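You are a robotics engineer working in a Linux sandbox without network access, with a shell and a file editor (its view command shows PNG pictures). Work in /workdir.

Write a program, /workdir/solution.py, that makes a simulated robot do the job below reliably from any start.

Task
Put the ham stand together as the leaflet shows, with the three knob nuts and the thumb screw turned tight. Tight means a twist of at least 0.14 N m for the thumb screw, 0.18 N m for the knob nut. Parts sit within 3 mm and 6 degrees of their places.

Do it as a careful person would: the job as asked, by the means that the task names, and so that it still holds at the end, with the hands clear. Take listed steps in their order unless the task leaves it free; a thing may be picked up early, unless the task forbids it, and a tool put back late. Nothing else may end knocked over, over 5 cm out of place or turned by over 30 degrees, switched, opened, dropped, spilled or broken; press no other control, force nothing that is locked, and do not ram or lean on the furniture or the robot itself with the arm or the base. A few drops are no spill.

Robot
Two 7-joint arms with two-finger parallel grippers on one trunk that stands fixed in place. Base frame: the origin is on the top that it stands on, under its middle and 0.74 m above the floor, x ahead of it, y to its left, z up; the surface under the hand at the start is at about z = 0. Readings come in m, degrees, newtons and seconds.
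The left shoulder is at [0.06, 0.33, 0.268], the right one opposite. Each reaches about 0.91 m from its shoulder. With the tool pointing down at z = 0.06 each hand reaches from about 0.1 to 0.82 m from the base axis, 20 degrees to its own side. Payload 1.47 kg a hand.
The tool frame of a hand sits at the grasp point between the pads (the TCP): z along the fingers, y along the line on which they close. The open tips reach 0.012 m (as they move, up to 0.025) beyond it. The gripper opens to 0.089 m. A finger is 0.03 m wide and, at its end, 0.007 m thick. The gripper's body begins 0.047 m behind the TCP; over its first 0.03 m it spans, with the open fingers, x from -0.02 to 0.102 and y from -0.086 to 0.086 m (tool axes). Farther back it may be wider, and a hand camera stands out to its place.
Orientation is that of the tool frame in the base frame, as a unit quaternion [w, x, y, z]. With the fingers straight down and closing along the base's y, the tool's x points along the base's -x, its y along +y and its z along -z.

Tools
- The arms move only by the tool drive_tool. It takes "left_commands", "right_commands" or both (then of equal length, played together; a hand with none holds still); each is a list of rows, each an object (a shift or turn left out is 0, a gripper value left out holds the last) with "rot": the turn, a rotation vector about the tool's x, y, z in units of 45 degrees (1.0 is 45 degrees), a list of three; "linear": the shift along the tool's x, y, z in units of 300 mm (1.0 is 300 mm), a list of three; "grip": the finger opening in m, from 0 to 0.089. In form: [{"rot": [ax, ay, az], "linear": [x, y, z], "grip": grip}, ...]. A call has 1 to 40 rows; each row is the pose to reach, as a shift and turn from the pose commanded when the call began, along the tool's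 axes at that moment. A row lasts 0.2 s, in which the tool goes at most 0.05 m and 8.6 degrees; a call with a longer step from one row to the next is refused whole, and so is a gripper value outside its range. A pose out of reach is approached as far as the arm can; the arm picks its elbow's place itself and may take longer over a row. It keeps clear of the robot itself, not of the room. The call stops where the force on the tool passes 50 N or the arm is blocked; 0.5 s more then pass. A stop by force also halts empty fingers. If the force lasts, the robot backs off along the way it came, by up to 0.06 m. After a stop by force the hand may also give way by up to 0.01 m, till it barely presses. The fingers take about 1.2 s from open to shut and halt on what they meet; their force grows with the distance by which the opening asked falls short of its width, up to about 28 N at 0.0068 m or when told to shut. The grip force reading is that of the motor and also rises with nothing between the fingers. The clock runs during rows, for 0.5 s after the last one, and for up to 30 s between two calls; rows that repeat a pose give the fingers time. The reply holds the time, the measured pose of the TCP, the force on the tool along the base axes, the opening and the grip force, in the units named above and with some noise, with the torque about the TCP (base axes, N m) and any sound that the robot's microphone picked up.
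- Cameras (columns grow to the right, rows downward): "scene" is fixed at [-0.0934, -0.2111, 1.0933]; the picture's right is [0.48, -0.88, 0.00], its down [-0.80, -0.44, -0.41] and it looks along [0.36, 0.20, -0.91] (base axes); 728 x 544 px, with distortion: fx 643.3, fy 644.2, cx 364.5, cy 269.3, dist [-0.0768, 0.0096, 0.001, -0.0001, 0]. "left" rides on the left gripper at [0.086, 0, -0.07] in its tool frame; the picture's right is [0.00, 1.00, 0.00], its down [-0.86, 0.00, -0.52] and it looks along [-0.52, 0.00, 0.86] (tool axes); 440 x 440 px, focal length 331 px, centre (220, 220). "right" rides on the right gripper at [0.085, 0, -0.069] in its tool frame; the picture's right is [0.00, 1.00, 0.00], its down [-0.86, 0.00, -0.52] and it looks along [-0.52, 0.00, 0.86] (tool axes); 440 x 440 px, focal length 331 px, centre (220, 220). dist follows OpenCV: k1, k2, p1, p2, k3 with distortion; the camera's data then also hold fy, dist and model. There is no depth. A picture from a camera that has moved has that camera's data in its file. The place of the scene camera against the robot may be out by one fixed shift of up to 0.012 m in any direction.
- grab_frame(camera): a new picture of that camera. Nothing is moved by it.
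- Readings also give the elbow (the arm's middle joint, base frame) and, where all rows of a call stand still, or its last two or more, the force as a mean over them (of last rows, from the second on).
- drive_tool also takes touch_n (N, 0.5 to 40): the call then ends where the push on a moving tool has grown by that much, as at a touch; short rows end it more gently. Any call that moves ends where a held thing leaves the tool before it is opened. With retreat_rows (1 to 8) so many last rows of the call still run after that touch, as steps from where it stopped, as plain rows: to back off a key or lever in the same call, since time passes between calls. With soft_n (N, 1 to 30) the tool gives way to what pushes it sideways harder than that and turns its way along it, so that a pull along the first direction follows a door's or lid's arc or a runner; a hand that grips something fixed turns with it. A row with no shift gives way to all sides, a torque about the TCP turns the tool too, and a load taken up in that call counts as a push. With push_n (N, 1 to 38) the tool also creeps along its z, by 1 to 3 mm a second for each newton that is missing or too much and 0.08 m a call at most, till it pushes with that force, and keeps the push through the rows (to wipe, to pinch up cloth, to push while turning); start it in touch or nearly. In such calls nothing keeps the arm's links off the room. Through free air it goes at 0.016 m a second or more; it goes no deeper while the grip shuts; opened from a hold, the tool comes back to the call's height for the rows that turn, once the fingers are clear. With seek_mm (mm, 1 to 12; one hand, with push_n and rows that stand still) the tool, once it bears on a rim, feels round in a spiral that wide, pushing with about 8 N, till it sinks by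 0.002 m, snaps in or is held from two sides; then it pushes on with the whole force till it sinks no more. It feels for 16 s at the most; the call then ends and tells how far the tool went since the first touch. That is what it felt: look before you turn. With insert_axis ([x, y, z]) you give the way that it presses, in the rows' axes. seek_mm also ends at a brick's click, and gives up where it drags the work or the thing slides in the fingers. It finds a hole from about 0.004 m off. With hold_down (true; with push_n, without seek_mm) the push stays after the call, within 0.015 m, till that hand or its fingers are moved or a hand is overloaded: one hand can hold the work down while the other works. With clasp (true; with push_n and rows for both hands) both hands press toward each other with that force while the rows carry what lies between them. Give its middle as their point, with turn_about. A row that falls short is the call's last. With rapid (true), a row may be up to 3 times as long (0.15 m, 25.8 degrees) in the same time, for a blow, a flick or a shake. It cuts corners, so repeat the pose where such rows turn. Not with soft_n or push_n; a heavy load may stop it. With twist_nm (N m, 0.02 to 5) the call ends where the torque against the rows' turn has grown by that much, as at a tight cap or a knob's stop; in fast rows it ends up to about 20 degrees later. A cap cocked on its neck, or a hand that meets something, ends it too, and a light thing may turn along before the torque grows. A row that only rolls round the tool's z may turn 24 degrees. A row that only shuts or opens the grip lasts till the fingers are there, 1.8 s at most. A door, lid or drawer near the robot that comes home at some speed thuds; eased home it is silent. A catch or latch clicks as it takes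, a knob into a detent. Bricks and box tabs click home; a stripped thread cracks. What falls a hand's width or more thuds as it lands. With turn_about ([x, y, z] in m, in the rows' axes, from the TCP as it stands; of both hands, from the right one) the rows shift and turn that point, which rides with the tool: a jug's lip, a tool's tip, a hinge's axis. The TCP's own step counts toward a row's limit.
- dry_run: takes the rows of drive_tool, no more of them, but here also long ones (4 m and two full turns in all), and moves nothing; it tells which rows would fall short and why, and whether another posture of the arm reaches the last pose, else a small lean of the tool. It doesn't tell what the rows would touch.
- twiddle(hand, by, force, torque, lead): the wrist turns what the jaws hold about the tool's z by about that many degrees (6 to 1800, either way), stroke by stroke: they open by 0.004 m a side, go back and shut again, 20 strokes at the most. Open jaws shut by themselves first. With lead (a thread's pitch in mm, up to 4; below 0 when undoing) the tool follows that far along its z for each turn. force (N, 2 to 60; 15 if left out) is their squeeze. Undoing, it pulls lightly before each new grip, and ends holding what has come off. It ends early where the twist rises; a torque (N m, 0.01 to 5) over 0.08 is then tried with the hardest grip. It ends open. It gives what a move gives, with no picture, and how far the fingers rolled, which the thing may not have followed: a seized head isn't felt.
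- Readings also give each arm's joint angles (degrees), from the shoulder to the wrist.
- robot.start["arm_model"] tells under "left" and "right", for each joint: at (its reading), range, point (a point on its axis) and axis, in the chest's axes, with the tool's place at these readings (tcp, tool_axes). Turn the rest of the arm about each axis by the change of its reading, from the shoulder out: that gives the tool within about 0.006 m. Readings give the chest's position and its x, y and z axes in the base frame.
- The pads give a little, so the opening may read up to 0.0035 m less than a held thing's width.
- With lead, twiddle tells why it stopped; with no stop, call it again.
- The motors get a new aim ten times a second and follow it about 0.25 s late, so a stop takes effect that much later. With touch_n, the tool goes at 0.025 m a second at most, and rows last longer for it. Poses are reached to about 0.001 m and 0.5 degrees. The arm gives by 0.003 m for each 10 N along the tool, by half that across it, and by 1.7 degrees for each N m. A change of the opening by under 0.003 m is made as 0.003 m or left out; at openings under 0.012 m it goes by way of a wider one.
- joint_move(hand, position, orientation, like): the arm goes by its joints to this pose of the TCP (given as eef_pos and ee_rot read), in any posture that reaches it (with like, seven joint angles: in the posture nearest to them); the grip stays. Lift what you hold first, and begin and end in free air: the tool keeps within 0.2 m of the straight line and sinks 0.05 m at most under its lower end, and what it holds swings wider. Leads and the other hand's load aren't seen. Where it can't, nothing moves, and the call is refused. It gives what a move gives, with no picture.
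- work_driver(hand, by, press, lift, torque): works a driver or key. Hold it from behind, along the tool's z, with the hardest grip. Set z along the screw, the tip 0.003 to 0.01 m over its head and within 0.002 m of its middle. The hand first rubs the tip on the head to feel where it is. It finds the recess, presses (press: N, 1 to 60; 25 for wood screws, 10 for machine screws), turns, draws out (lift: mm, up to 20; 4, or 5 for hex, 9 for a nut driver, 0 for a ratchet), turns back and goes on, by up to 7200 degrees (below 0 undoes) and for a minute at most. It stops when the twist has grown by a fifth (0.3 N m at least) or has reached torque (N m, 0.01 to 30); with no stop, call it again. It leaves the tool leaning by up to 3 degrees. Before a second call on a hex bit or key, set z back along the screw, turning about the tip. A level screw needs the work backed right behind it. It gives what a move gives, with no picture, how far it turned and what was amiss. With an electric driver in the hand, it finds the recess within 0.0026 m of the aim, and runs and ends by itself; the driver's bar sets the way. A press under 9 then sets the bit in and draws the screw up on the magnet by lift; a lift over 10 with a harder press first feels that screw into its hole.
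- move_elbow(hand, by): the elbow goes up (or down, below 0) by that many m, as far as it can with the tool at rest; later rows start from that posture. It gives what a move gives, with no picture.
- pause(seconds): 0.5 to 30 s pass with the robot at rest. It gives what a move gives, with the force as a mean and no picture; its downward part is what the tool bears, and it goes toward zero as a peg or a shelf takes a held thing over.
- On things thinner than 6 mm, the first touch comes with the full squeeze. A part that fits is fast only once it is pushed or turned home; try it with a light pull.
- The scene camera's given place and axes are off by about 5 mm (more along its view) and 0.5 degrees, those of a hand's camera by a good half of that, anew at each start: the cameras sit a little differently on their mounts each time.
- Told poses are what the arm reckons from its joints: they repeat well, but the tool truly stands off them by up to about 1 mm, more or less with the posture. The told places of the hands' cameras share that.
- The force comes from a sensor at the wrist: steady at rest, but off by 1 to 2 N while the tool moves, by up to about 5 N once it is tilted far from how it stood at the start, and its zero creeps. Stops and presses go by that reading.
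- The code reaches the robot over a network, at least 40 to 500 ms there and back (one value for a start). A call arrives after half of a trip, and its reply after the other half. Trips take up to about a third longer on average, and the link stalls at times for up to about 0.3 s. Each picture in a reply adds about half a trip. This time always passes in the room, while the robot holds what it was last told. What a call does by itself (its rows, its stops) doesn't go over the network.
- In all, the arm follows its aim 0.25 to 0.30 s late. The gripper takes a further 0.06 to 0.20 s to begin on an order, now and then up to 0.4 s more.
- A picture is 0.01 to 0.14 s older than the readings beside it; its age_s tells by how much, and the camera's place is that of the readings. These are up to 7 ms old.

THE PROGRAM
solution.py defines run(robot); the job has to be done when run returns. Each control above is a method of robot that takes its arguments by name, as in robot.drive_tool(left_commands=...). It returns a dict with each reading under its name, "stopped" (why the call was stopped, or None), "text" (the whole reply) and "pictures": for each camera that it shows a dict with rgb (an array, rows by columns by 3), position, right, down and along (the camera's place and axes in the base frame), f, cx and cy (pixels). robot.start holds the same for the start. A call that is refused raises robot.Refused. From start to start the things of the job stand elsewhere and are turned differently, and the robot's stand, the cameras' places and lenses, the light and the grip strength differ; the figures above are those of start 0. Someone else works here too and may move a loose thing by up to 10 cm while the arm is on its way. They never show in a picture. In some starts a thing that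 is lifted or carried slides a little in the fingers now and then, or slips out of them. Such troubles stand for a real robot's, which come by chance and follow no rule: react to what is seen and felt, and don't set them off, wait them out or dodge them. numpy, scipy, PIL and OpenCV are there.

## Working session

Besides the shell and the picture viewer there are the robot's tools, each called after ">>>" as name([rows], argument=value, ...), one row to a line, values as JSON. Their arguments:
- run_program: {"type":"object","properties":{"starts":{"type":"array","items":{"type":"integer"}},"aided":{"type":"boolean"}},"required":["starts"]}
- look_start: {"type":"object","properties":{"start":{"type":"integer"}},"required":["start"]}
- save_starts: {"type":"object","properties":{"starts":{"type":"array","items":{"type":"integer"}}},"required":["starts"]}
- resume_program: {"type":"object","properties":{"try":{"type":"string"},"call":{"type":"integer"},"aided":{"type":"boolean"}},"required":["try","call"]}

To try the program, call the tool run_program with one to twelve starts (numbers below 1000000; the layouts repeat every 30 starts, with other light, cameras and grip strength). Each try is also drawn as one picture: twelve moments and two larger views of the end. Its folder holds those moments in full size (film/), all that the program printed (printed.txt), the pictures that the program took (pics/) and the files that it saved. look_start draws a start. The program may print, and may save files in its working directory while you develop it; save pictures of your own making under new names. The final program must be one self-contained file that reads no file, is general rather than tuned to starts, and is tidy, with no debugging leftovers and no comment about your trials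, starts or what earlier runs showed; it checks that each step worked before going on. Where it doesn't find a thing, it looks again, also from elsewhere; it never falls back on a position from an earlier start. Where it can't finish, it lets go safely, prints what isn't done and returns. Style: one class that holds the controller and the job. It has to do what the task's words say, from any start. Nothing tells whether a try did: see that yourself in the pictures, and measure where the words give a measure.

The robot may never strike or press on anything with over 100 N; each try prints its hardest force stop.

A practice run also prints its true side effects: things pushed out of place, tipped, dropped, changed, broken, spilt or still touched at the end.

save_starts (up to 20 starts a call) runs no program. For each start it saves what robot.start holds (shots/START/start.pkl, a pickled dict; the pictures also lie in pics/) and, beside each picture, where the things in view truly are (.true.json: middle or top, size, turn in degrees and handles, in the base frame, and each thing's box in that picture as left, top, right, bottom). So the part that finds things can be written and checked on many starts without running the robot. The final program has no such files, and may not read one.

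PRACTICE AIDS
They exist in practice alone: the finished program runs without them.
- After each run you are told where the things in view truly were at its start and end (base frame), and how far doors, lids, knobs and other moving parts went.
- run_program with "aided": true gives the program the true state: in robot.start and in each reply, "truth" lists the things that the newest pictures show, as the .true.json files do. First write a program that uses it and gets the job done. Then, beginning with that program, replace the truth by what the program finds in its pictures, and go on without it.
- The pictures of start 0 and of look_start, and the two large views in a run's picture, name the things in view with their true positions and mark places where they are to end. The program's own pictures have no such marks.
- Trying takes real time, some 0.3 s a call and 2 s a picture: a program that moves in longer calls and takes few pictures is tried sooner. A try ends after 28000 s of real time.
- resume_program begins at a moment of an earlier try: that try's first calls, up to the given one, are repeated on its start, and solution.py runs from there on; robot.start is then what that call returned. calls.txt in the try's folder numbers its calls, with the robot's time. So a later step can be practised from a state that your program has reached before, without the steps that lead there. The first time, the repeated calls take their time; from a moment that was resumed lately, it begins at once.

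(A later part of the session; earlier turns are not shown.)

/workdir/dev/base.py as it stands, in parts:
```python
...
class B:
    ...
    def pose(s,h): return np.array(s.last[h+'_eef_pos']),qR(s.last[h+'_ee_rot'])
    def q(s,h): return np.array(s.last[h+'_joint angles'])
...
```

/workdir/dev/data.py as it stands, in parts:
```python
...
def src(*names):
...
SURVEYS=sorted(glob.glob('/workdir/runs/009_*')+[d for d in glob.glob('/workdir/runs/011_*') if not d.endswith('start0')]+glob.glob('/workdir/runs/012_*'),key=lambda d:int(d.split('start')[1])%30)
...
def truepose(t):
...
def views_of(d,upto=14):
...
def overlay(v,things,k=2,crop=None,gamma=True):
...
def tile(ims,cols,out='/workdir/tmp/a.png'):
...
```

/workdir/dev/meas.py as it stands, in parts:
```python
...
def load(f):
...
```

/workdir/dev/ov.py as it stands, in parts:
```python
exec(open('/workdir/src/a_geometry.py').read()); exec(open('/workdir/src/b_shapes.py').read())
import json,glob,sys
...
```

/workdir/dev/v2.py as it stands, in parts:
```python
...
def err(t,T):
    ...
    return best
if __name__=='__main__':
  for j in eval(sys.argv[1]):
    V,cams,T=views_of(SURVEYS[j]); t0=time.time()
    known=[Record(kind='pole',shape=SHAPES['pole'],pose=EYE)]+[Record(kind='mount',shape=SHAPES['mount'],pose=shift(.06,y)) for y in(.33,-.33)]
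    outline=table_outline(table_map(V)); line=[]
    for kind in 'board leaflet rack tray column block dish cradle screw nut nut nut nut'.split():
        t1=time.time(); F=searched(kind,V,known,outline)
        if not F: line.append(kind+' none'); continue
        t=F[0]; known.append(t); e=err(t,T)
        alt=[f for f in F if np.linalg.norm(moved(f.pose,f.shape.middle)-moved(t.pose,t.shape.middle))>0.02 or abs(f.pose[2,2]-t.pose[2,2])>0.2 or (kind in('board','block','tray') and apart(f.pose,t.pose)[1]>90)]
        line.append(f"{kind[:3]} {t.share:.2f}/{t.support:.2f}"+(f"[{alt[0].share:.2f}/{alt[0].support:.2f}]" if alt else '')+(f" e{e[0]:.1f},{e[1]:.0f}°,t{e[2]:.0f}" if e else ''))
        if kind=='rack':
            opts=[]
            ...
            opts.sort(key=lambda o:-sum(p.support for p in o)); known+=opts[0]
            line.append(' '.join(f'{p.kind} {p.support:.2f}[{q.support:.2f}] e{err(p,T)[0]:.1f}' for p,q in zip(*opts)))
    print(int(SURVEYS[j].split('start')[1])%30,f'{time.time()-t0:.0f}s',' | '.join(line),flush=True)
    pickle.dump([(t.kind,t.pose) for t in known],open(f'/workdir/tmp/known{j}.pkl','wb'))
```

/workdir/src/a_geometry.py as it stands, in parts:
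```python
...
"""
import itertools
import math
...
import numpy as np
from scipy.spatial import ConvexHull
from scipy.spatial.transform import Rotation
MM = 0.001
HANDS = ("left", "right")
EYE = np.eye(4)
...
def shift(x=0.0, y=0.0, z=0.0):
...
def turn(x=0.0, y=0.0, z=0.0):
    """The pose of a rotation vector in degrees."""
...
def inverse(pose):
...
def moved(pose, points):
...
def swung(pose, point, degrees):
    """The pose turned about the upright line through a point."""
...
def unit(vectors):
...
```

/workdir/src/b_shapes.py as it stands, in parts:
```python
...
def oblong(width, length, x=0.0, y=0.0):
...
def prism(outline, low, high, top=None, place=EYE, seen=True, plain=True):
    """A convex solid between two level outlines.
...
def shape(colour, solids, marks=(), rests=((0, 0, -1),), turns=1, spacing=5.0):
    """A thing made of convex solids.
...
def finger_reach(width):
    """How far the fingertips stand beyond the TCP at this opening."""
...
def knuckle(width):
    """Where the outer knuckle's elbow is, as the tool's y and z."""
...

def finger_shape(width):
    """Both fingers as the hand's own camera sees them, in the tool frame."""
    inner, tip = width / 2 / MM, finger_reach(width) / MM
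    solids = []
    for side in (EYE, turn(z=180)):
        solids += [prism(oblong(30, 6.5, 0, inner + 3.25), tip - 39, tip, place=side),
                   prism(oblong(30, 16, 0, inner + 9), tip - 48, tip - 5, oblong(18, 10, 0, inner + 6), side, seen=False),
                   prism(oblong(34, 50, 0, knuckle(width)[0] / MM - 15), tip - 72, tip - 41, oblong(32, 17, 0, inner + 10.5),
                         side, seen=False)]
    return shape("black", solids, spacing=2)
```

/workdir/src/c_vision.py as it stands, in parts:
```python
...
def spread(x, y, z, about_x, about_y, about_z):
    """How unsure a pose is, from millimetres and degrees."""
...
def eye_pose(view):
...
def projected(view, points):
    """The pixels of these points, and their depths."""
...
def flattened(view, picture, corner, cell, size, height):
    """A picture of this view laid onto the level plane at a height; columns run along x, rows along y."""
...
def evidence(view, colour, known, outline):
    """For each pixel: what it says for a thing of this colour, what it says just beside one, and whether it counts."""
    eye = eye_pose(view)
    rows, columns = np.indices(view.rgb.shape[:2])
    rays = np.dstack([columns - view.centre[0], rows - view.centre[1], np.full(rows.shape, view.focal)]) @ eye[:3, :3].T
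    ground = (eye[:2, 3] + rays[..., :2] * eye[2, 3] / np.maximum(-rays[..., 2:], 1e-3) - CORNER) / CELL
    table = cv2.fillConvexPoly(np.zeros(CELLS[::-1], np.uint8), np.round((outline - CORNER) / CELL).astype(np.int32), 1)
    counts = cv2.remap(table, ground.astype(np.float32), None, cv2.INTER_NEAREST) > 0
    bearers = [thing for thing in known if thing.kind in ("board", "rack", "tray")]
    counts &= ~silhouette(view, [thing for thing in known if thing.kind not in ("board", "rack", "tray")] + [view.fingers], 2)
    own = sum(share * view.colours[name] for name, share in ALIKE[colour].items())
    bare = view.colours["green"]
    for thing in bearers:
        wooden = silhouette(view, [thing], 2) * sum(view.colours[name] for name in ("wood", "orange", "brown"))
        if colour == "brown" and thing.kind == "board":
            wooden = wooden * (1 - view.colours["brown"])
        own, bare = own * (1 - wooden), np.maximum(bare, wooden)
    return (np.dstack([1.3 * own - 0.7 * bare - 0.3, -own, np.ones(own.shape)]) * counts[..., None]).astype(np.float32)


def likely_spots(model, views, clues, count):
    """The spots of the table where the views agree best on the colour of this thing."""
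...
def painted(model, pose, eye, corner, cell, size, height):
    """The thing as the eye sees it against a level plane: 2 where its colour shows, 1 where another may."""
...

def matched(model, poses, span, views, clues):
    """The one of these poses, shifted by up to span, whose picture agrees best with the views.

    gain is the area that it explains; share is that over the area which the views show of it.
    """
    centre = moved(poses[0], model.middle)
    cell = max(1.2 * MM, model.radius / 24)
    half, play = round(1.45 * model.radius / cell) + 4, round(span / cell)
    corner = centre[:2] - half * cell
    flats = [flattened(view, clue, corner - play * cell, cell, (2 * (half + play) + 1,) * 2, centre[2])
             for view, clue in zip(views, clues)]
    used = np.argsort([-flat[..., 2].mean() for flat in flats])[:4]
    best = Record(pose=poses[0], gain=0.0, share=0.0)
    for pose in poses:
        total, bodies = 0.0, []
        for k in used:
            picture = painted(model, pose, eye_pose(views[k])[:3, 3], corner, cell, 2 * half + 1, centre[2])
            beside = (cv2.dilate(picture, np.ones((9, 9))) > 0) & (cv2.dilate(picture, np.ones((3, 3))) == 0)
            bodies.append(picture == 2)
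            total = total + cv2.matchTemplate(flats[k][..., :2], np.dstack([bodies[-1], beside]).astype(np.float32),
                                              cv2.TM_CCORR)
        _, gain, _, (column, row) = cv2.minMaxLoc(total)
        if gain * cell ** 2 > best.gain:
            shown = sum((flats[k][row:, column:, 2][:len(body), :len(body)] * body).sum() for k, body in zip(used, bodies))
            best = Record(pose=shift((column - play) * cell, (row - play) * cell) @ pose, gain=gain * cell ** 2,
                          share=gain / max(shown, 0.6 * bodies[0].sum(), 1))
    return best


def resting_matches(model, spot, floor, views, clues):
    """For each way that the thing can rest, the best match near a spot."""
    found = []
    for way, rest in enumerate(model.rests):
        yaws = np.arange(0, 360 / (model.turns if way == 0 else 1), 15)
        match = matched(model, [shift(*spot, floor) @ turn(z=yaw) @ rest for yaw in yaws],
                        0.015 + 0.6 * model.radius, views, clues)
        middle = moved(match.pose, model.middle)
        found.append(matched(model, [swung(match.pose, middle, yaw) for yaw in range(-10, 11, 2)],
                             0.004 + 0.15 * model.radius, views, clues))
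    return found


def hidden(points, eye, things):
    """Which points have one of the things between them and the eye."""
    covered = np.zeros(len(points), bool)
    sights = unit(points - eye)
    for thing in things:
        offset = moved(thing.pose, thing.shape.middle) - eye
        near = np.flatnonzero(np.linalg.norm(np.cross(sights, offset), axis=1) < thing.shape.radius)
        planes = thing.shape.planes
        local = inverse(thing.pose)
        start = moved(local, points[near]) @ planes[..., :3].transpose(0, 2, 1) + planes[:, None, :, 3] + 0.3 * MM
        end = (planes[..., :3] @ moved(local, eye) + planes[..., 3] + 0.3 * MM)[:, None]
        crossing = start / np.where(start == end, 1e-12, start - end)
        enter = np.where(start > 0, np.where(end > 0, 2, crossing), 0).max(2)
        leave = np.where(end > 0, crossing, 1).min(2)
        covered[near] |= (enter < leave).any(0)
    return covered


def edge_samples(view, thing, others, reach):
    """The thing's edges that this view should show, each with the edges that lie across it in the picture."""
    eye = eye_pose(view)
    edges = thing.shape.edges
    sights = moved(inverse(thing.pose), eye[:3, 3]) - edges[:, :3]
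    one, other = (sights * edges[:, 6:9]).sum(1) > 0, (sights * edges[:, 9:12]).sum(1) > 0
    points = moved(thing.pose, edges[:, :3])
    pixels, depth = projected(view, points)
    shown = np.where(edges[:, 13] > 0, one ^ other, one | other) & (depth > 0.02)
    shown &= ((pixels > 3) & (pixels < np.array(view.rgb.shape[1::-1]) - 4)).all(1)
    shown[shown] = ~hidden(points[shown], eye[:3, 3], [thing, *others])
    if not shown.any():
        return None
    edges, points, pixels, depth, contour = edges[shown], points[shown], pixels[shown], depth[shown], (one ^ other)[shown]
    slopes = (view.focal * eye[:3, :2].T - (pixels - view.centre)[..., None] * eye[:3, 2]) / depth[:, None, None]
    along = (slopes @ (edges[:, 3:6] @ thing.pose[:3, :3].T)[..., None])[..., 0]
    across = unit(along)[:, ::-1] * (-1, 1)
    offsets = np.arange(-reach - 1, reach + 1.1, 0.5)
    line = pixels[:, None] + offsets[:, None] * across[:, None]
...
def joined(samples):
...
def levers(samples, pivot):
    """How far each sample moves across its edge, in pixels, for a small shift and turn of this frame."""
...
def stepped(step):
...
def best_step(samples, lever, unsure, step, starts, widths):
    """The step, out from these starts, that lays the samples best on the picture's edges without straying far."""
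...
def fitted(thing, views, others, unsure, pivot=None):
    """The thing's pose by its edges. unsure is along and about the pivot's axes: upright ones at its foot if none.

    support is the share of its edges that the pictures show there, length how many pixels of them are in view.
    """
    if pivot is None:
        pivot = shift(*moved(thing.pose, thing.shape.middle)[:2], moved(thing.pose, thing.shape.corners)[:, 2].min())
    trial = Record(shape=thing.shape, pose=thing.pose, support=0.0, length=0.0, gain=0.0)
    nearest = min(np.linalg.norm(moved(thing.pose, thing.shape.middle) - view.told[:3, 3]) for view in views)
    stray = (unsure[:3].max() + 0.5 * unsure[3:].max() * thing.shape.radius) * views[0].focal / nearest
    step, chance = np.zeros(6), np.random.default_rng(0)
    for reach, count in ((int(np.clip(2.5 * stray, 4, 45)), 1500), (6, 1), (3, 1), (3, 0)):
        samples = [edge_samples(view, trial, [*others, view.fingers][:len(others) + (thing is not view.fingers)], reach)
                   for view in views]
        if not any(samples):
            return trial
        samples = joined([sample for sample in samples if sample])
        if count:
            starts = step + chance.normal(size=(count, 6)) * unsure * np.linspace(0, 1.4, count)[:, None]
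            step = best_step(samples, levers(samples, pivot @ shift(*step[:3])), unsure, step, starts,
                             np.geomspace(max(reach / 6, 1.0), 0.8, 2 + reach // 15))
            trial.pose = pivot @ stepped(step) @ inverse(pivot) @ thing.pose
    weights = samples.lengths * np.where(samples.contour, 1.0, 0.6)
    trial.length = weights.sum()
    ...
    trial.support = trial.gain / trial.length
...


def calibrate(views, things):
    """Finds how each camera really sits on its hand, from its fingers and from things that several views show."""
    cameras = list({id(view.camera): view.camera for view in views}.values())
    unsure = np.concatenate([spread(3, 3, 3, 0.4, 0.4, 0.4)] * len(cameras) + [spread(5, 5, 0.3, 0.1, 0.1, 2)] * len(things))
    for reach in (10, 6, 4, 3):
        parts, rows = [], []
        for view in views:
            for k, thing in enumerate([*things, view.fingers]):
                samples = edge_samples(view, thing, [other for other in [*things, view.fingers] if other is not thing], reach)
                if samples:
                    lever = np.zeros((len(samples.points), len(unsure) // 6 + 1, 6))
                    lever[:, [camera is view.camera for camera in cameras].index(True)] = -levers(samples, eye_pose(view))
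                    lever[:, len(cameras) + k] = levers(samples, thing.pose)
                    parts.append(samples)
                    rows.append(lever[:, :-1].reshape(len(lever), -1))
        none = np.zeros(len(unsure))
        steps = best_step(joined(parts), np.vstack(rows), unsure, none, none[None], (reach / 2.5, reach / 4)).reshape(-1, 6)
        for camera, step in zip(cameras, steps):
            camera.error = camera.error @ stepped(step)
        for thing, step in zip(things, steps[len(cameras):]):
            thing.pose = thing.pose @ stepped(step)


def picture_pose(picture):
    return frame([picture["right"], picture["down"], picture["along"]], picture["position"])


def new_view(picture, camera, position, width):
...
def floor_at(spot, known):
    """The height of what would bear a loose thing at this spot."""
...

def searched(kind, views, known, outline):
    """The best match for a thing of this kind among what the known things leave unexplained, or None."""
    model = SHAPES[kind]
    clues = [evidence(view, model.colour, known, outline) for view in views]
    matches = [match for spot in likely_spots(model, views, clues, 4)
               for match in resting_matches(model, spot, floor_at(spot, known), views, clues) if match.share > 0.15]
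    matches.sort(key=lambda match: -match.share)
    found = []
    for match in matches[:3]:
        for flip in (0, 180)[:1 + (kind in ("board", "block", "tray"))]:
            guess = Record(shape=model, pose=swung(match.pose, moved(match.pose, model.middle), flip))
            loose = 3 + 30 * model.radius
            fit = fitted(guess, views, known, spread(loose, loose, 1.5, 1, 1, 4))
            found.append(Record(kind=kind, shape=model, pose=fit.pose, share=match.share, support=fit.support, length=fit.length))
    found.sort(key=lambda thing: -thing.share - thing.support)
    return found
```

View /workdir/tmp/a.png

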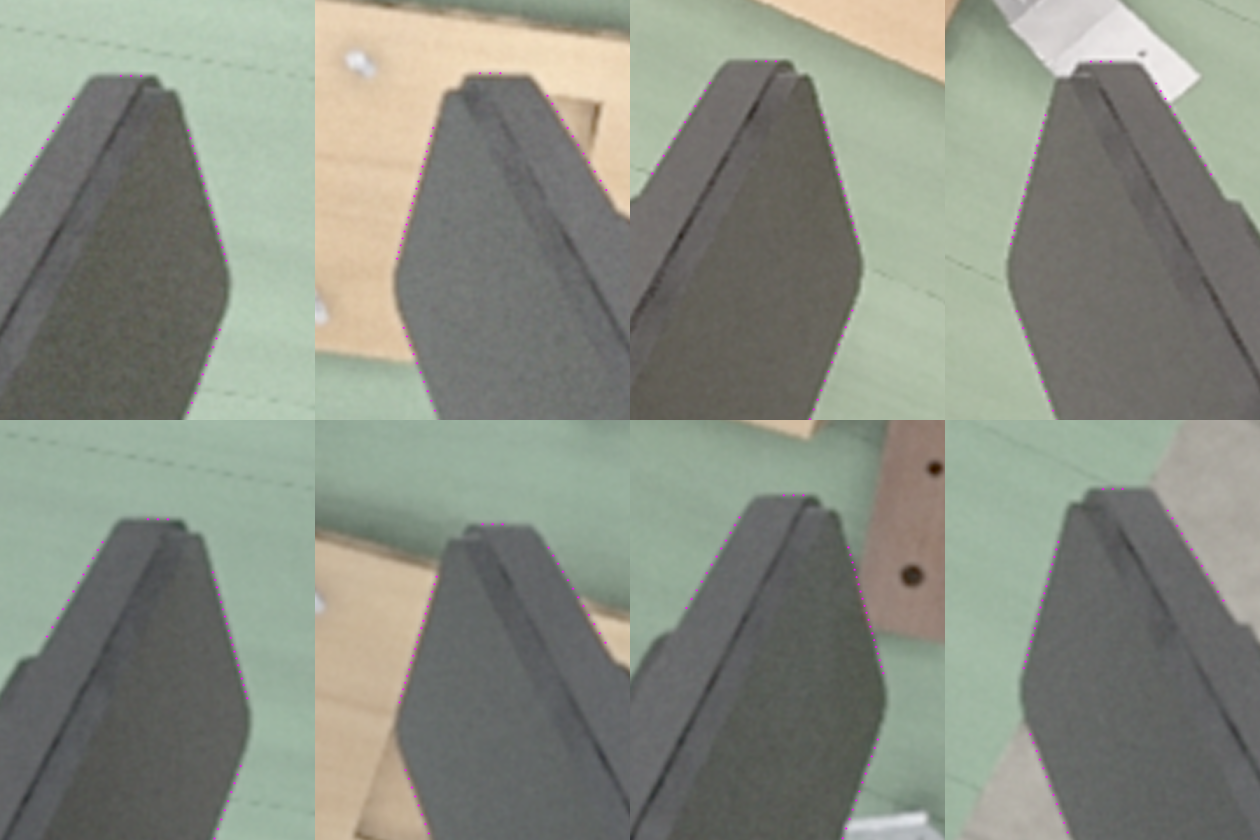

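```bash
cd /workdir; python3 - <<'E'
s=open('src/b_shapes.py').read()
i=s.index('def finger_shape')
s=s[:i]+'''@functools.lru_cache(maxsize=64)
def finger_shape(width):
    """Both fingers in the tool frame, with the edges that the hand's own camera sees against the room."""
    inner, tip = width / 2 / MM, finger_reach(width) / MM
    outline = np.array([[(-14, -0.18, -33), (-14, -0.18, -6)], [(-10, -0.18, -1.75), (9, -0.18, -1.75)],
                        [(14.3, 2.8, -0.7), (14.3, 5.6, -0.7)], [(15, 7.65, -16), (15, 7.65, -4)]]) + (0, inner, tip)
    seen = unit(np.array([1.0, 0.0, -1.0]))
    solids = []
    for side in (EYE, turn(z=180)):
        solids += [prism(oblong(28, 7.6, 0, inner + 3.7), tip - 39, tip - 1.6, place=side, seen=False),
                   prism(oblong(30, 16, 0, inner + 9), tip - 48, tip - 5, oblong(18, 10, 0, inner + 6), side, seen=False),
                   prism(oblong(30, 5.5, 0, inner + 4.9), tip - 39, tip - 0.7, place=side, seen=False),
                   prism(oblong(34, 50, 0, knuckle(width)[0] / MM - 15), tip - 72, tip - 41, oblong(32, 17, 0, inner + 10.5),
                         side, seen=False)]
    return shape("black", solids, [(*line * (MM, side * MM, MM), seen, seen) for line in outline for side in (1, -1)], spacing=1.5)
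'''
open('src/b_shapes.py','w').write(s)
s=open('src/a_geometry.py').read().replace('import itertools','import functools\nimport itertools'); open('src/a_geometry.py','w').write(s)
s=open('src/c_vision.py').read()
i=s.index('def calibrate'); j=s.index('def picture_pose')
s=s[:i]+'''def calibrate(views, things):
    """Finds how a camera really sits on its hand, from its fingers and from things that several of its views show."""
    camera, fingers = views[0].camera, views[0].fingers
    seen = fitted(fingers, views[:1], [], spread(3, 3, 3, 0.01, 0.01, 0.01), fingers.pose).pose
    camera.error = inverse(views[0].told) @ fingers.pose @ inverse(seen) @ eye_pose(views[0])
    things = [Record(shape=thing.shape, pose=thing.pose) for thing in things]
    unsure = np.concatenate([spread(3, 3, 3, 0.25, 0.25, 0.25)] + [spread(5, 5, 0.5, 0.1, 0.1, 2)] * len(things))
    done = np.zeros(len(unsure))
    for reach in (9, 5, 3):
        parts, rows = [], []
        for view in views:
            shown = [*things, view.fingers]
            for k, thing in enumerate(shown):
                samples = edge_samples(view, thing, shown, reach)
                if samples:
                    lever = np.zeros((len(samples.points), len(shown) + 1, 6))
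                    lever[:, 0], lever[:, 1 + k] = -levers(samples, eye_pose(view)), levers(samples, thing.pose)
                    parts.append(samples)
                    rows.append(lever[:, :-1].reshape(len(lever), -1))
        total = best_step(joined(parts), np.vstack(rows), unsure, done, done[None], (reach / 2.5, reach / 4))
        steps, done = (total - done).reshape(-1, 6), total
        camera.error = camera.error @ stepped(steps[0])
        for thing, step in zip(things, steps[1:]):
            thing.pose = thing.pose @ stepped(step)


'''+s[j:]
s=s.replace("hidden(points[shown], eye[:3, 3], [thing, *others])","hidden(points[shown], eye[:3, 3], [thing] + [other for other in others if other is not thing])")
s=s.replace('''        samples = [edge_samples(view, trial, [*others, view.fingers][:len(others) + (thing is not view.fingers)], reach)
                   for view in views]''','''        samples = [edge_samples(view, trial, [other for other in [*others, view.fingers] if other is not thing], reach)
                   for view in views]''')
open('src/c_vision.py','w').write(s)
s=open('dev/v2.py').read()
s=s.replace("'board leaflet rack tray column","'board leaflet tray rack column").replace("for p,q in zip(*opts)))\n","for p,q in zip(*opts)))\n            for h in HANDS: calibrate([v for v in V if v.hand==h],known[3:])\n")
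s=s.replace("pickle.dump([(t.kind,t.pose) for t in known]","pickle.dump(([(t.kind,t.pose) for t in known],{h:cams[h].error for h in HANDS})")
open('dev/v2.py','w').write(s)
E
export OMP_NUM_THREADS=1 OPENBLAS_NUM_THREADS=1; python3 -m cProfile -s tottime dev/v2.py '[0,2]' | head -30; cat > dev/v6.py <<'E'
exec(open('/workdir/dev/data.py').read()); src('a_geometry','b_shapes','c_vision')
o=[]
for d in SURVEYS:
    V,cams,T=views_of(d)
    for v in V[2:4]: s=cv2.blur(v.smooth,(1,4)); o.append(np.median(np.linalg.norm(s[:,1:]-s[:,:-1],axis=2)))
print(np.sort(o).round(2))
E
python3 dev/v6.py
```

```text
0 22s boa 0.85/0.63[0.85/0.55] e3.4,-0°,t1 | lea 0.87/0.77 e2.9,0°,t1 | tra 0.62/0.78[0.62/0.75] | rac 0.56/0.76 | arm 0.83[0.45] e3.5 hoop 0.79[0.41] e3.9 | col 0.66/0.75[0.18/0.35] e1.2,-0°,t0 | blo 0.75/0.83[0.75/0.79] e0.8,-0°,t0 | dis 0.91/0.78[0.91/0.77] e2.1,0°,t178 | cra 0.91/0.85[0.64/0.44] e2.6,1°,t0 | scr 0.88/0.73[0.68/0.46] e1.9,-1°,t0 | nut 0.64/0.60[0.65/0.55] e3.1,-27°,t90 | nut 0.65/0.55[0.55/0.63] e4.4,4°,t90 | nut 0.55/0.63[0.63/0.54] e1.8,4°,t0 | nut none
2 20s boa 0.92/0.83[0.92/0.73] e0.4,-0°,t1 | lea 0.90/0.87 e3.4,0°,t1 | tra 0.70/0.83[0.70/0.81] | rac 0.57/0.75 | arm 0.77[0.50] e1.5 hoop 0.78[0.42] e1.2 | col 0.59/0.82[0.24/0.39] e1.0,-0°,t0 | blo 0.76/0.77[0.76/0.74] e0.5,0°,t0 | dis 0.98/0.78[0.94/0.74] e1.3,0°,t179 | cra 0.93/0.77 e1.4,-69°,t0 | scr 0.83/0.76[0.63/0.44] e0.8,2°,t0 | nut 0.68/0.58[0.62/0.61] e3.4,-6°,t90 | nut 0.51/0.75[0.62/0.61] e0.6,8°,t0 | nut 0.62/0.61[0.45/0.73] e2.0,-23°,t90 | nut none
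         8464120 function calls (8449524 primitive calls) in 42.379 seconds

   Ordered by: internal time

   ncalls  tottime  percall  cumtime  percall filename:lineno(function)
    25756   26.844    0.001   26.844    0.001 {matchTemplate}
   256183    1.790    0.000    1.790    0.000 {method 'reduce' of 'numpy.ufunc' objects}
    25756    1.289    0.000    2.862    0.000 <string>:116(painted)
      237    1.261    0.005    2.642    0.011 <string>:237(best_step)
      208    1.236    0.006    1.997    0.010 <string>:87(evidence)
     2624    0.997    0.000    3.412    0.001 <string>:175(hidden)
     3632    0.829    0.000    0.829    0.000 {warpPerspective}
   521349    0.691    0.000    0.691    0.000 {fillPoly}
   172558    0.527    0.000    0.527    0.000 <string>:49(moved)
     5086    0.370    0.000    0.370    0.000 {remap}
     2624    0.346    0.000    4.623    0.002 <string>:193(edge_samples)
    52242    0.335    0.000    0.335    0.000 {dilate}
      426    0.331    0.001   31.572    0.074 <string>:133(matched)
    30584    0.324    0.000    1.148    0.000 numeric.py:1556(cross)
   107124    0.307    0.000    0.665    0.000 _linalg.py:2623(norm)
   183670    0.291    0.000    0.462    0.000 numeric.py:1420(normalize_axis_tuple)
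    26172    0.269    0.000    0.346    0.000 _shape_base_impl.py:676(dstack)
    50005    0.236    0.000    0.520    0.000 _linalg.py:557(inv)
    91752    0.194    0.000    0.743    0.000 numeric.py:1482(moveaxis)
   183916    0.190    0.000    0.190    0.000 {method 'astype' of 'numpy.ndarray' objects}
      516    0.150    0.000    0.150    0.000 {method 'argmax' of 'numpy.ndarray' objects}
    46357    0.131    0.000    0.410    0.000 <string>:80(unit)
     3632    0.119    0.000    1.025    0.000 <string>:54(flattened)
[0.6  0.65 0.67 0.71 0.73 0.74 0.76 0.78 0.79 0.79 0.82 0.82 0.84 0.85
 0.88 0.89 0.9  0.92 0.94 0.94 0.95 0.95 0.96 0.97 0.98 1.   1.   1.01
 1.02 1.06 1.06 1.07 1.09 1.13 1.14 1.17 1.18 1.19 1.2  1.21 1.37 1.37
 1.38 1.38 1.39 1.41 1.41 1.41 1.47 1.51 1.51 1.54 1.58 1.68]
```

```bash
cd /workdir; cat > dev/v7.py <<'E'
exec(open('/workdir/dev/data.py').read()); src('a_geometry','b_shapes','c_vision')
cols=dict(green=(0,160,0),black=(0,0,0),grey=(230,230,230),wood=(120,220,250),orange=(0,120,255),brown=(30,40,110),red=(0,0,255))
C=pickle.load(open('/workdir/tmp/cams.pkl','rb')); a=[];b=[]
for j in (0,2,5):
    V,cams,T=views_of(SURVEYS[j])
    for h in HANDS: cams[h].error=C[j,h]
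    for t in [t for t in T if 'nut' in t['name']][:2]:
        th=Record(shape=SHAPES['nut'],pose=truepose(t)); n=0
        for v in V:
            u=projected(v,th.pose[:3,3])[0]
            if (u>20).all() and (u<[420,270]).all() and n<2:
                n+=1; a.append(overlay(v,[th],6,(th.pose[:3,3],40),False)); rgb=v.rgb
                v.rgb=sum(v.colours[c][...,None]*cols[c][::-1] for c in cols).astype(np.uint8); b.append(overlay(v,[th],6,(th.pose[:3,3],40),False)); v.rgb=rgb
tile([np.vstack(x) for x in zip(a,b)],6)
E
python3 dev/v7.py
```

```text
(no output)
```

View /workdir/tmp/a.png

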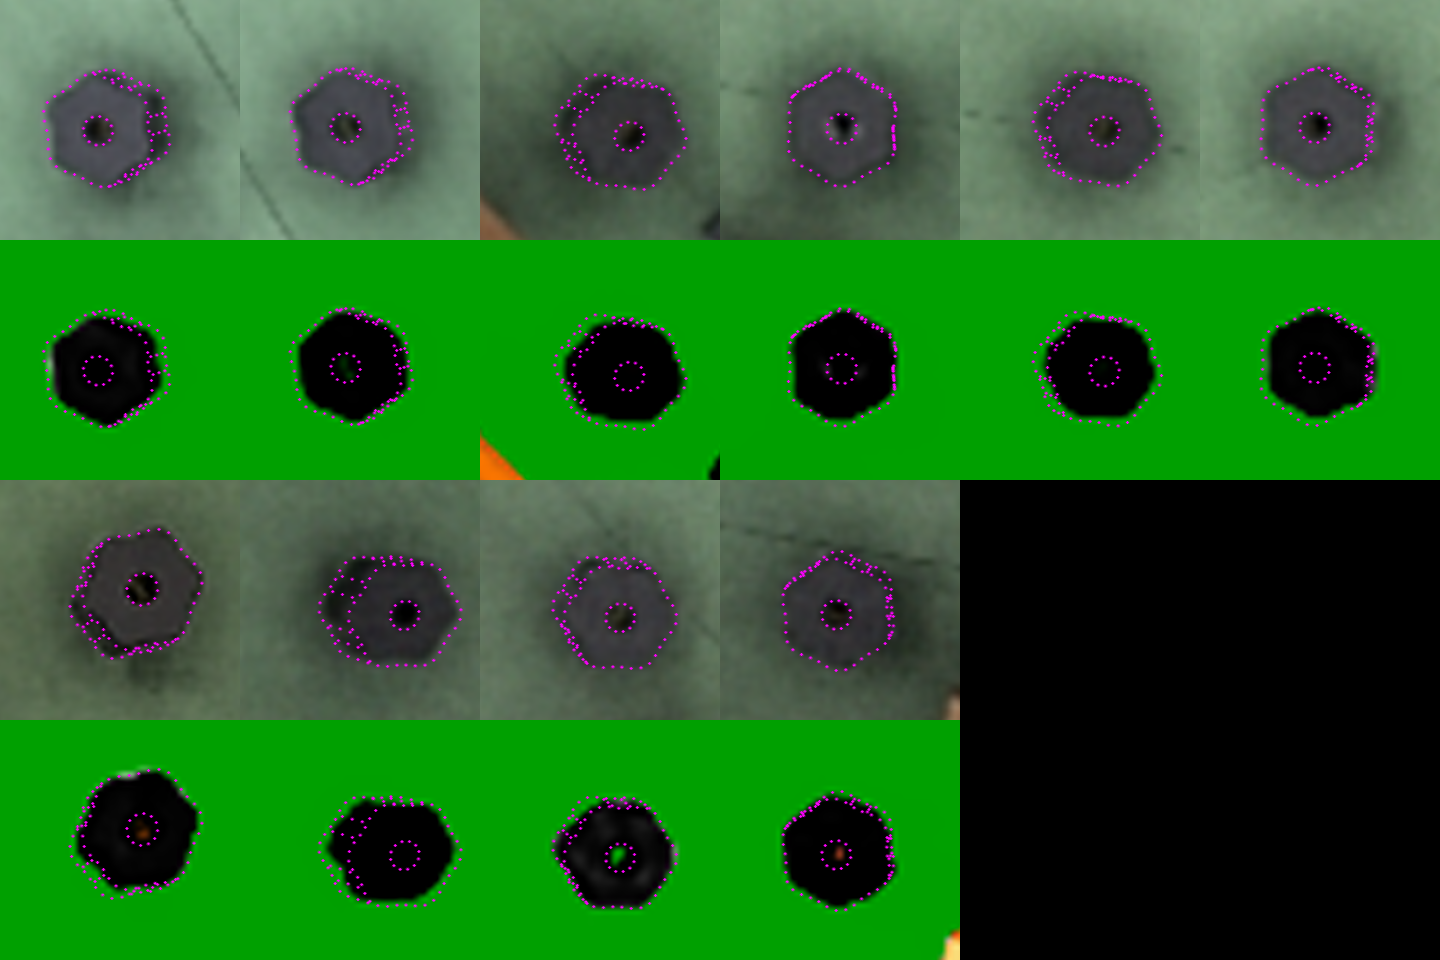

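```bash
cd /workdir; python3 - <<'E'
s=open('src/c_vision.py').read()
i=s.index('def matched'); j=s.index('def hidden')
s=s[:i]+'''def matched(model, poses, span, views, clues):
    """The one of these poses, shifted by up to span, whose picture agrees best with the views.

    area is how much of it the views show, share how far they bear that out (1 at best).
    """
    centre = moved(poses[0], model.middle)
    cell = max(1.3 * MM, model.radius / 22)
    half, play = round(1.35 * model.radius / cell) + 4, round(span / cell)
    corner, size = centre[:2] - half * cell, fft.next_fast_len(2 * (half + play) + 1, True)
    flats = np.array([flattened(view, clue, corner - play * cell, cell, (size, size), centre[2])
                      for view, clue in zip(views, clues)]).transpose(0, 3, 1, 2)
    used = np.argsort(-flats[:, 2].sum((1, 2)))[:3]
    eyes, spectra = [eye_pose(views[k])[:3, 3] for k in used], fft.rfft2(flats[used, :2])
    best, most = Record(pose=poses[0], area=0.0, share=0.0), 0.0
    for pose in poses:
        pictures = [painted(model, pose, eye, corner, cell, 2 * half + 1, centre[2]) for eye in eyes]
        patterns = np.array([[picture == 2, (cv2.dilate(picture, np.ones((7, 7))) > 0) & (picture == 0)]
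                             for picture in pictures], np.float32)
        gains = fft.irfft2((spectra * fft.rfft2(patterns, (size, size)).conj()).sum((0, 1)), (size, size))
        _, gain, _, (column, row) = cv2.minMaxLoc(gains[:2 * play + 1, :2 * play + 1])
        if gain > most:
            shown = flats[used, 2, row:row + 2 * half + 1, column:column + 2 * half + 1] * patterns[:, 0]
            area, most = max(shown.sum(), 0.6 * patterns[0, 0].sum(), 1), gain
            best = Record(pose=shift((column - play) * cell, (row - play) * cell) @ pose, area=area, share=gain / area)
    return best


def resting_matches(model, spot, floor, views, clues):
    """For each way that the thing can rest, the best match near a spot."""
    found = []
    for way, rest in enumerate(model.rests):
        yaws = np.arange(0, 360 / (model.turns if way == 0 else 1), 15)
        match = matched(model, [shift(*spot, floor) @ turn(z=yaw) @ rest for yaw in yaws],
                        0.012 + 0.6 * model.radius, views, clues)
        if match.share > 0.1:
            middle = moved(match.pose, model.middle)
            found.append(matched(model, [swung(match.pose, middle, yaw) for yaw in range(-9, 10, 3)],
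                                 0.004 + 0.15 * model.radius, views, clues))
            found[-1].usual = way == 0
    return found


'''+s[j:]
s=s.replace("    return (np.dstack([1.3 * own - 0.7 * bare - 0.3, -own, np.ones(own.shape)])","    near = cv2.dilate(own, np.ones((3, 3)))\n    return (np.dstack([1.3 * near - 0.7 * bare * (1 - near) - 0.3, -own, np.ones(own.shape)])")
i=s.index('def searched')
s=s[:i]+'''def searched(kind, views, known, outline):
    """The best match for a thing of this kind among what the known things leave unexplained, or None."""
    model = SHAPES[kind]
    clues = [evidence(view, model.colour, known, outline) for view in views]
    spots = [resting_matches(model, spot, floor_at(spot, known), views, clues) for spot in likely_spots(model, views, clues, 4)]
    spots = sorted(filter(None, spots), key=lambda matches: -max(match.share for match in matches))
    found = []
    for matches in spots[:2]:
        fits = []
        for match, flip in itertools.product(matches, (0, 180) if kind in ("board", "block", "tray") else (0,)):
            guess = Record(shape=model, pose=swung(match.pose, moved(match.pose, model.middle), flip))
            loose = 2 + 30 * model.radius
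            fit = fitted(guess, views, known, spread(loose, loose, 1.5, 0.5, 0.5, 4))
            fits.append(Record(**vars(fit), kind=kind, area=match.area, share=match.share, usual=match.usual))
        area, length = max(fit.area for fit in fits), max(fit.length for fit in fits) + 1e-9
        for fit in fits: fit.merit = fit.share * fit.area / area + 2 * (fit.support - 0.5) * fit.length / length + 0.2 * fit.usual
        fits.sort(key=lambda fit: -fit.merit)
        found.append(fits)
    found.sort(key=lambda fits: -fits[0].share - fits[0].support)
    return found
'''
open('src/c_vision.py','w').write(s)
s=open('src/a_geometry.py').read().replace('from scipy.spatial import ConvexHull','from scipy import fft\nfrom scipy.spatial import ConvexHull'); open('src/a_geometry.py','w').write(s)
s=open('dev/v2.py').read()
i=s.index("        t=F[0]; known"); j=s.index("        if kind=='rack'")
s=s[:i]+'''        t=F[0][0]; known.append(t); e=err(t,T)
        bad=e and (e[0]>3 or abs(e[2])>5 or (abs(e[1])>4 and kind not in('nut','screw') and t.usual))
        R=stats.setdefault(kind if len(line)<13 else 'extra',[]); R.append([t.share,t.support,t.merit-F[0][1].merit if len(F[0])>1 else 9,t.share+t.support-(F[1][0].share+F[1][0].support if len(F)>1 and kind!='nut' and np.linalg.norm(F[1][0].pose[:2,3]-t.pose[:2,3])>.03 else 0),e[0] if e else 0])
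        line.append(f"{kind[:3]} {t.share:.2f}/{t.support:.2f} {R[-1][2]:.2f}"+(f" e{e[0]:.1f},{e[1]:.0f}°,t{e[2]:.0f}" if e else '') if bad else '')
'''+s[j:]
s=s.replace("line.append(' '.join(f'{p.kind} {p.support:.2f}[{q.support:.2f}] e{err(p,T)[0]:.1f}' for p,q in zip(*opts)))","line.append(''); [stats.setdefault(p.kind,[]).append([0,p.support,p.support-q.support,0,err(p,T)[0]]) for p,q in zip(*opts)]")
s=s.replace("' | '.join(line)","' | '.join(filter(None,line))").replace("if __name__=='__main__':\n","if __name__=='__main__':\n  stats={}\n")
s+='''  for k,R in stats.items(): R=np.array(R); print(k,'min',R.min(0).round(2),'med',np.median(R,0).round(2),'max',R.max(0).round(2))
'''
open('dev/v2.py','w').write(s)
E
export OMP_NUM_THREADS=1 OPENBLAS_NUM_THREADS=1; (python3 dev/v2.py 'range(0,27,2)' > tmp/o1.txt 2>&1 &  python3 dev/v2.py 'range(1,27,2)' > tmp/o2.txt 2>&1; wait); cat tmp/o1.txt tmp/o2.txt
```

```text
0 7s boa 0.91/0.63 0.17 e3.4,-0°,t0 | nut none
2 6s lea 0.82/0.87 9.00 e3.2,0°,t1 | nut none
4 7s lea 0.71/0.85 9.00 e4.5,0°,t0 | nut 0.07/0.59 0.14 e464.5,14°,t0
6 7s boa 0.89/0.78 0.18 e3.9,0°,t1 | lea 0.91/0.84 9.00 e6.2,-0°,t0 | nut none
8 7s lea 0.91/0.77 9.00 e4.5,-1°,t1 | nut 0.19/0.64 0.11 e360.8,-15°,t0
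11 7s lea 0.86/0.79 9.00 e4.5,-0°,t0 | nut 0.23/0.63 0.18 e306.8,-13°,t0
13 7s boa 0.93/0.75 0.23 e3.6,0°,t1 | nut 0.11/0.42 9.00 e713.4,26°,t90
15 7s boa 0.88/0.67 0.15 e4.9,-1°,t1 | lea 0.93/0.78 9.00 e6.6,-0°,t1 | nut none
18 7s boa 0.86/0.73 0.16 e3.9,0°,t1 | lea 0.91/0.71 9.00 e5.3,0°,t2 | nut none
22 7s boa 0.88/0.69 0.17 e3.0,-0°,t1 | dis 0.97/0.83 0.42 e3.6,-0°,t0 | nut 0.90/0.75 0.60 e3.7,3°,t0 | nut 0.87/0.76 0.64 e3.7,-2°,t0 | nut none
24 7s lea 0.82/0.80 9.00 e3.0,-0°,t1 | dis 0.96/0.69 0.24 e4.0,0°,t1 | nut 0.13/0.52 0.02 e446.5,-2°,t0
26 7s nut 0.09/0.65 9.00 e210.7,-21°,t90
28 7s boa 0.90/0.56 0.15 e3.3,0°,t1 | lea 0.84/0.65 9.00 e4.3,-1°,t1 | col 0.82/0.85 1.23 e3.2,-0°,t0 | nut none
29 6s nut none
board min [0.85 0.56 0.14 0.79 0.25] med [0.89 0.75 0.17 1.65 2.76] max [0.94 0.83 0.23 1.75 4.86]
leaflet min [0.71 0.65 9.   1.49 1.  ] med [0.86 0.79 9.   1.65 3.73] max [0.93 0.87 9.   1.75 6.57]
tray min [0.72 0.59 0.04 0.21 0.  ] med [0.84 0.76 0.06 0.59 0.  ] max [0.93 0.88 0.08 1.56 0.  ]
rack min [0.55 0.64 9.   0.67 0.  ] med [0.66 0.76 9.   0.85 0.  ] max [0.73 0.85 9.   1.4  0.  ]
arm min [0.   0.69 0.16 0.   0.18] med [0.   0.82 0.33 0.   2.83] max [0.   0.91 0.45 0.   5.95]
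hoop min [0.   0.72 0.25 0.   0.54] med [0.   0.8  0.35 0.   2.8 ] max [0.   0.87 0.43 0.   4.85]
column min [0.74 0.75 1.04 1.58 0.07] med [0.84 0.85 1.45 1.67 0.97] max [0.88 0.91 1.67 1.74 3.17]
block min [0.87 0.75 0.06 1.65 0.47] med [0.89 0.83 0.08 1.73 1.05] max [0.94 0.89 0.11 1.79 1.72]
dish min [0.93 0.69 0.24 0.63 0.45] med [0.96 0.83 0.38 0.81 1.52] max [0.98 0.86 0.42 1.4  3.97]
cradle min [0.75 0.77 0.73 1.04 0.53] med [0.95 0.84 1.38 1.19 1.15] max [0.98 0.93 9.   1.32 2.59]
screw min [0.9  0.64 0.25 1.55 0.31] med [0.95 0.81 0.95 1.77 1.17] max [0.97 0.85 1.29 1.8  2.15]
nut min [0.77 0.64 0.35 1.43 0.12] med [0.89 0.78 0.7  1.68 0.88] max [0.95 0.86 0.84 1.78 3.73]
extra min [7.0000e-02 4.2000e-01 2.0000e-02 5.3000e-01 2.1074e+02] med [1.2000e-01 6.1000e-01 1.6000e-01 7.0000e-01 4.0365e+02] max [2.3000e-01 6.5000e-01 9.0000e+00 8.6000e-01 7.1342e+02]
1 6s nut none
3 7s boa 0.90/0.65 0.17 e3.2,-0°,t1 | lea 0.85/0.72 9.00 e5.5,0°,t0 | nut none
5 7s nut 0.10/0.40 9.00 e597.1,18°,t90
7 7s lea 0.72/0.80 9.00 e3.8,0°,t0 | nut none
10 7s boa 0.89/0.56 0.11 e4.6,-0°,t1 | lea 0.68/0.72 9.00 e3.2,0°,t2 | nut 0.18/0.43 9.00 e103.9,-14°,t180
12 7s lea 0.92/0.79 9.00 e11.6,-1°,t1 | nut 0.52/0.50 0.07 e108.5,13°,t0
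14 7s nut 0.28/0.49 0.15 e225.9,25°,t0
16 6s lea 0.84/0.80 9.00 e5.1,0°,t1 | nut none
20 7s nut 0.05/0.58 9.00 e473.4,25°,t90
23 7s nut none
25 7s boa 0.87/0.67 0.16 e4.2,1°,t0 | nut none
27 7s lea 0.89/0.75 9.00 e4.8,-0°,t1 | nut 0.50/0.49 0.22 e136.4,27°,t90
28 6s nut none
board min [0.83 0.56 0.11 0.9  0.31] med [0.89 0.72 0.17 1.6  2.15] max [0.93 0.79 0.2  1.68 4.61]
leaflet min [0.68 0.72 9.   0.86 0.93] med [0.85 0.79 9.   1.62 2.96] max [ 0.92  0.89  9.    1.79 11.57]
tray min [0.54 0.68 0.   0.33 0.  ] med [0.81 0.78 0.06 0.6  0.  ] max [0.88 0.91 0.1  1.25 0.  ]
rack min [0.53 0.62 9.   0.27 0.  ] med [0.61 0.75 9.   0.66 0.  ] max [0.68 0.79 9.   1.4  0.  ]
arm min [0.   0.65 0.2  0.   0.43] med [0.   0.82 0.33 0.   2.01] max [0.   0.85 0.41 0.   5.87]
hoop min [0.   0.69 0.23 0.   0.71] med [0.   0.78 0.35 0.   1.92] max [0.   0.86 0.48 0.   5.73]
column min [0.72 0.78 0.98 1.2  0.28] med [0.79 0.86 1.44 1.65 1.12] max [0.88 0.92 1.78 1.76 2.56]
block min [0.84 0.75 0.06 1.31 0.25] med [0.89 0.86 0.07 1.73 0.78] max [0.92 0.94 0.11 1.82 1.52]
dish min [0.96 0.75 0.32 0.51 0.39] med [0.97 0.85 0.39 0.71 1.38] max [0.98 0.89 0.43 0.91 2.57]
cradle min [0.92 0.75 0.98 0.8  0.29] med [0.96 0.85 1.33 1.19 1.2 ] max [0.97 0.95 1.47 1.46 1.74]
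screw min [0.93 0.76 0.55 1.7  0.14] med [0.96 0.82 0.85 1.79 1.02] max [0.98 0.87 1.33 1.81 1.83]
nut min [0.81 0.65 0.39 1.48 0.28] med [0.88 0.8  0.68 1.66 1.21] max [0.96 0.87 0.84 1.8  2.54]
extra min [5.0000e-02 4.0000e-01 7.0000e-02 5.1000e-01 1.0386e+02] med [  0.23   0.49   4.61   0.7  181.11] max [5.2000e-01 5.8000e-01 9.0000e+00 1.0200e+00 5.9714e+02]
```

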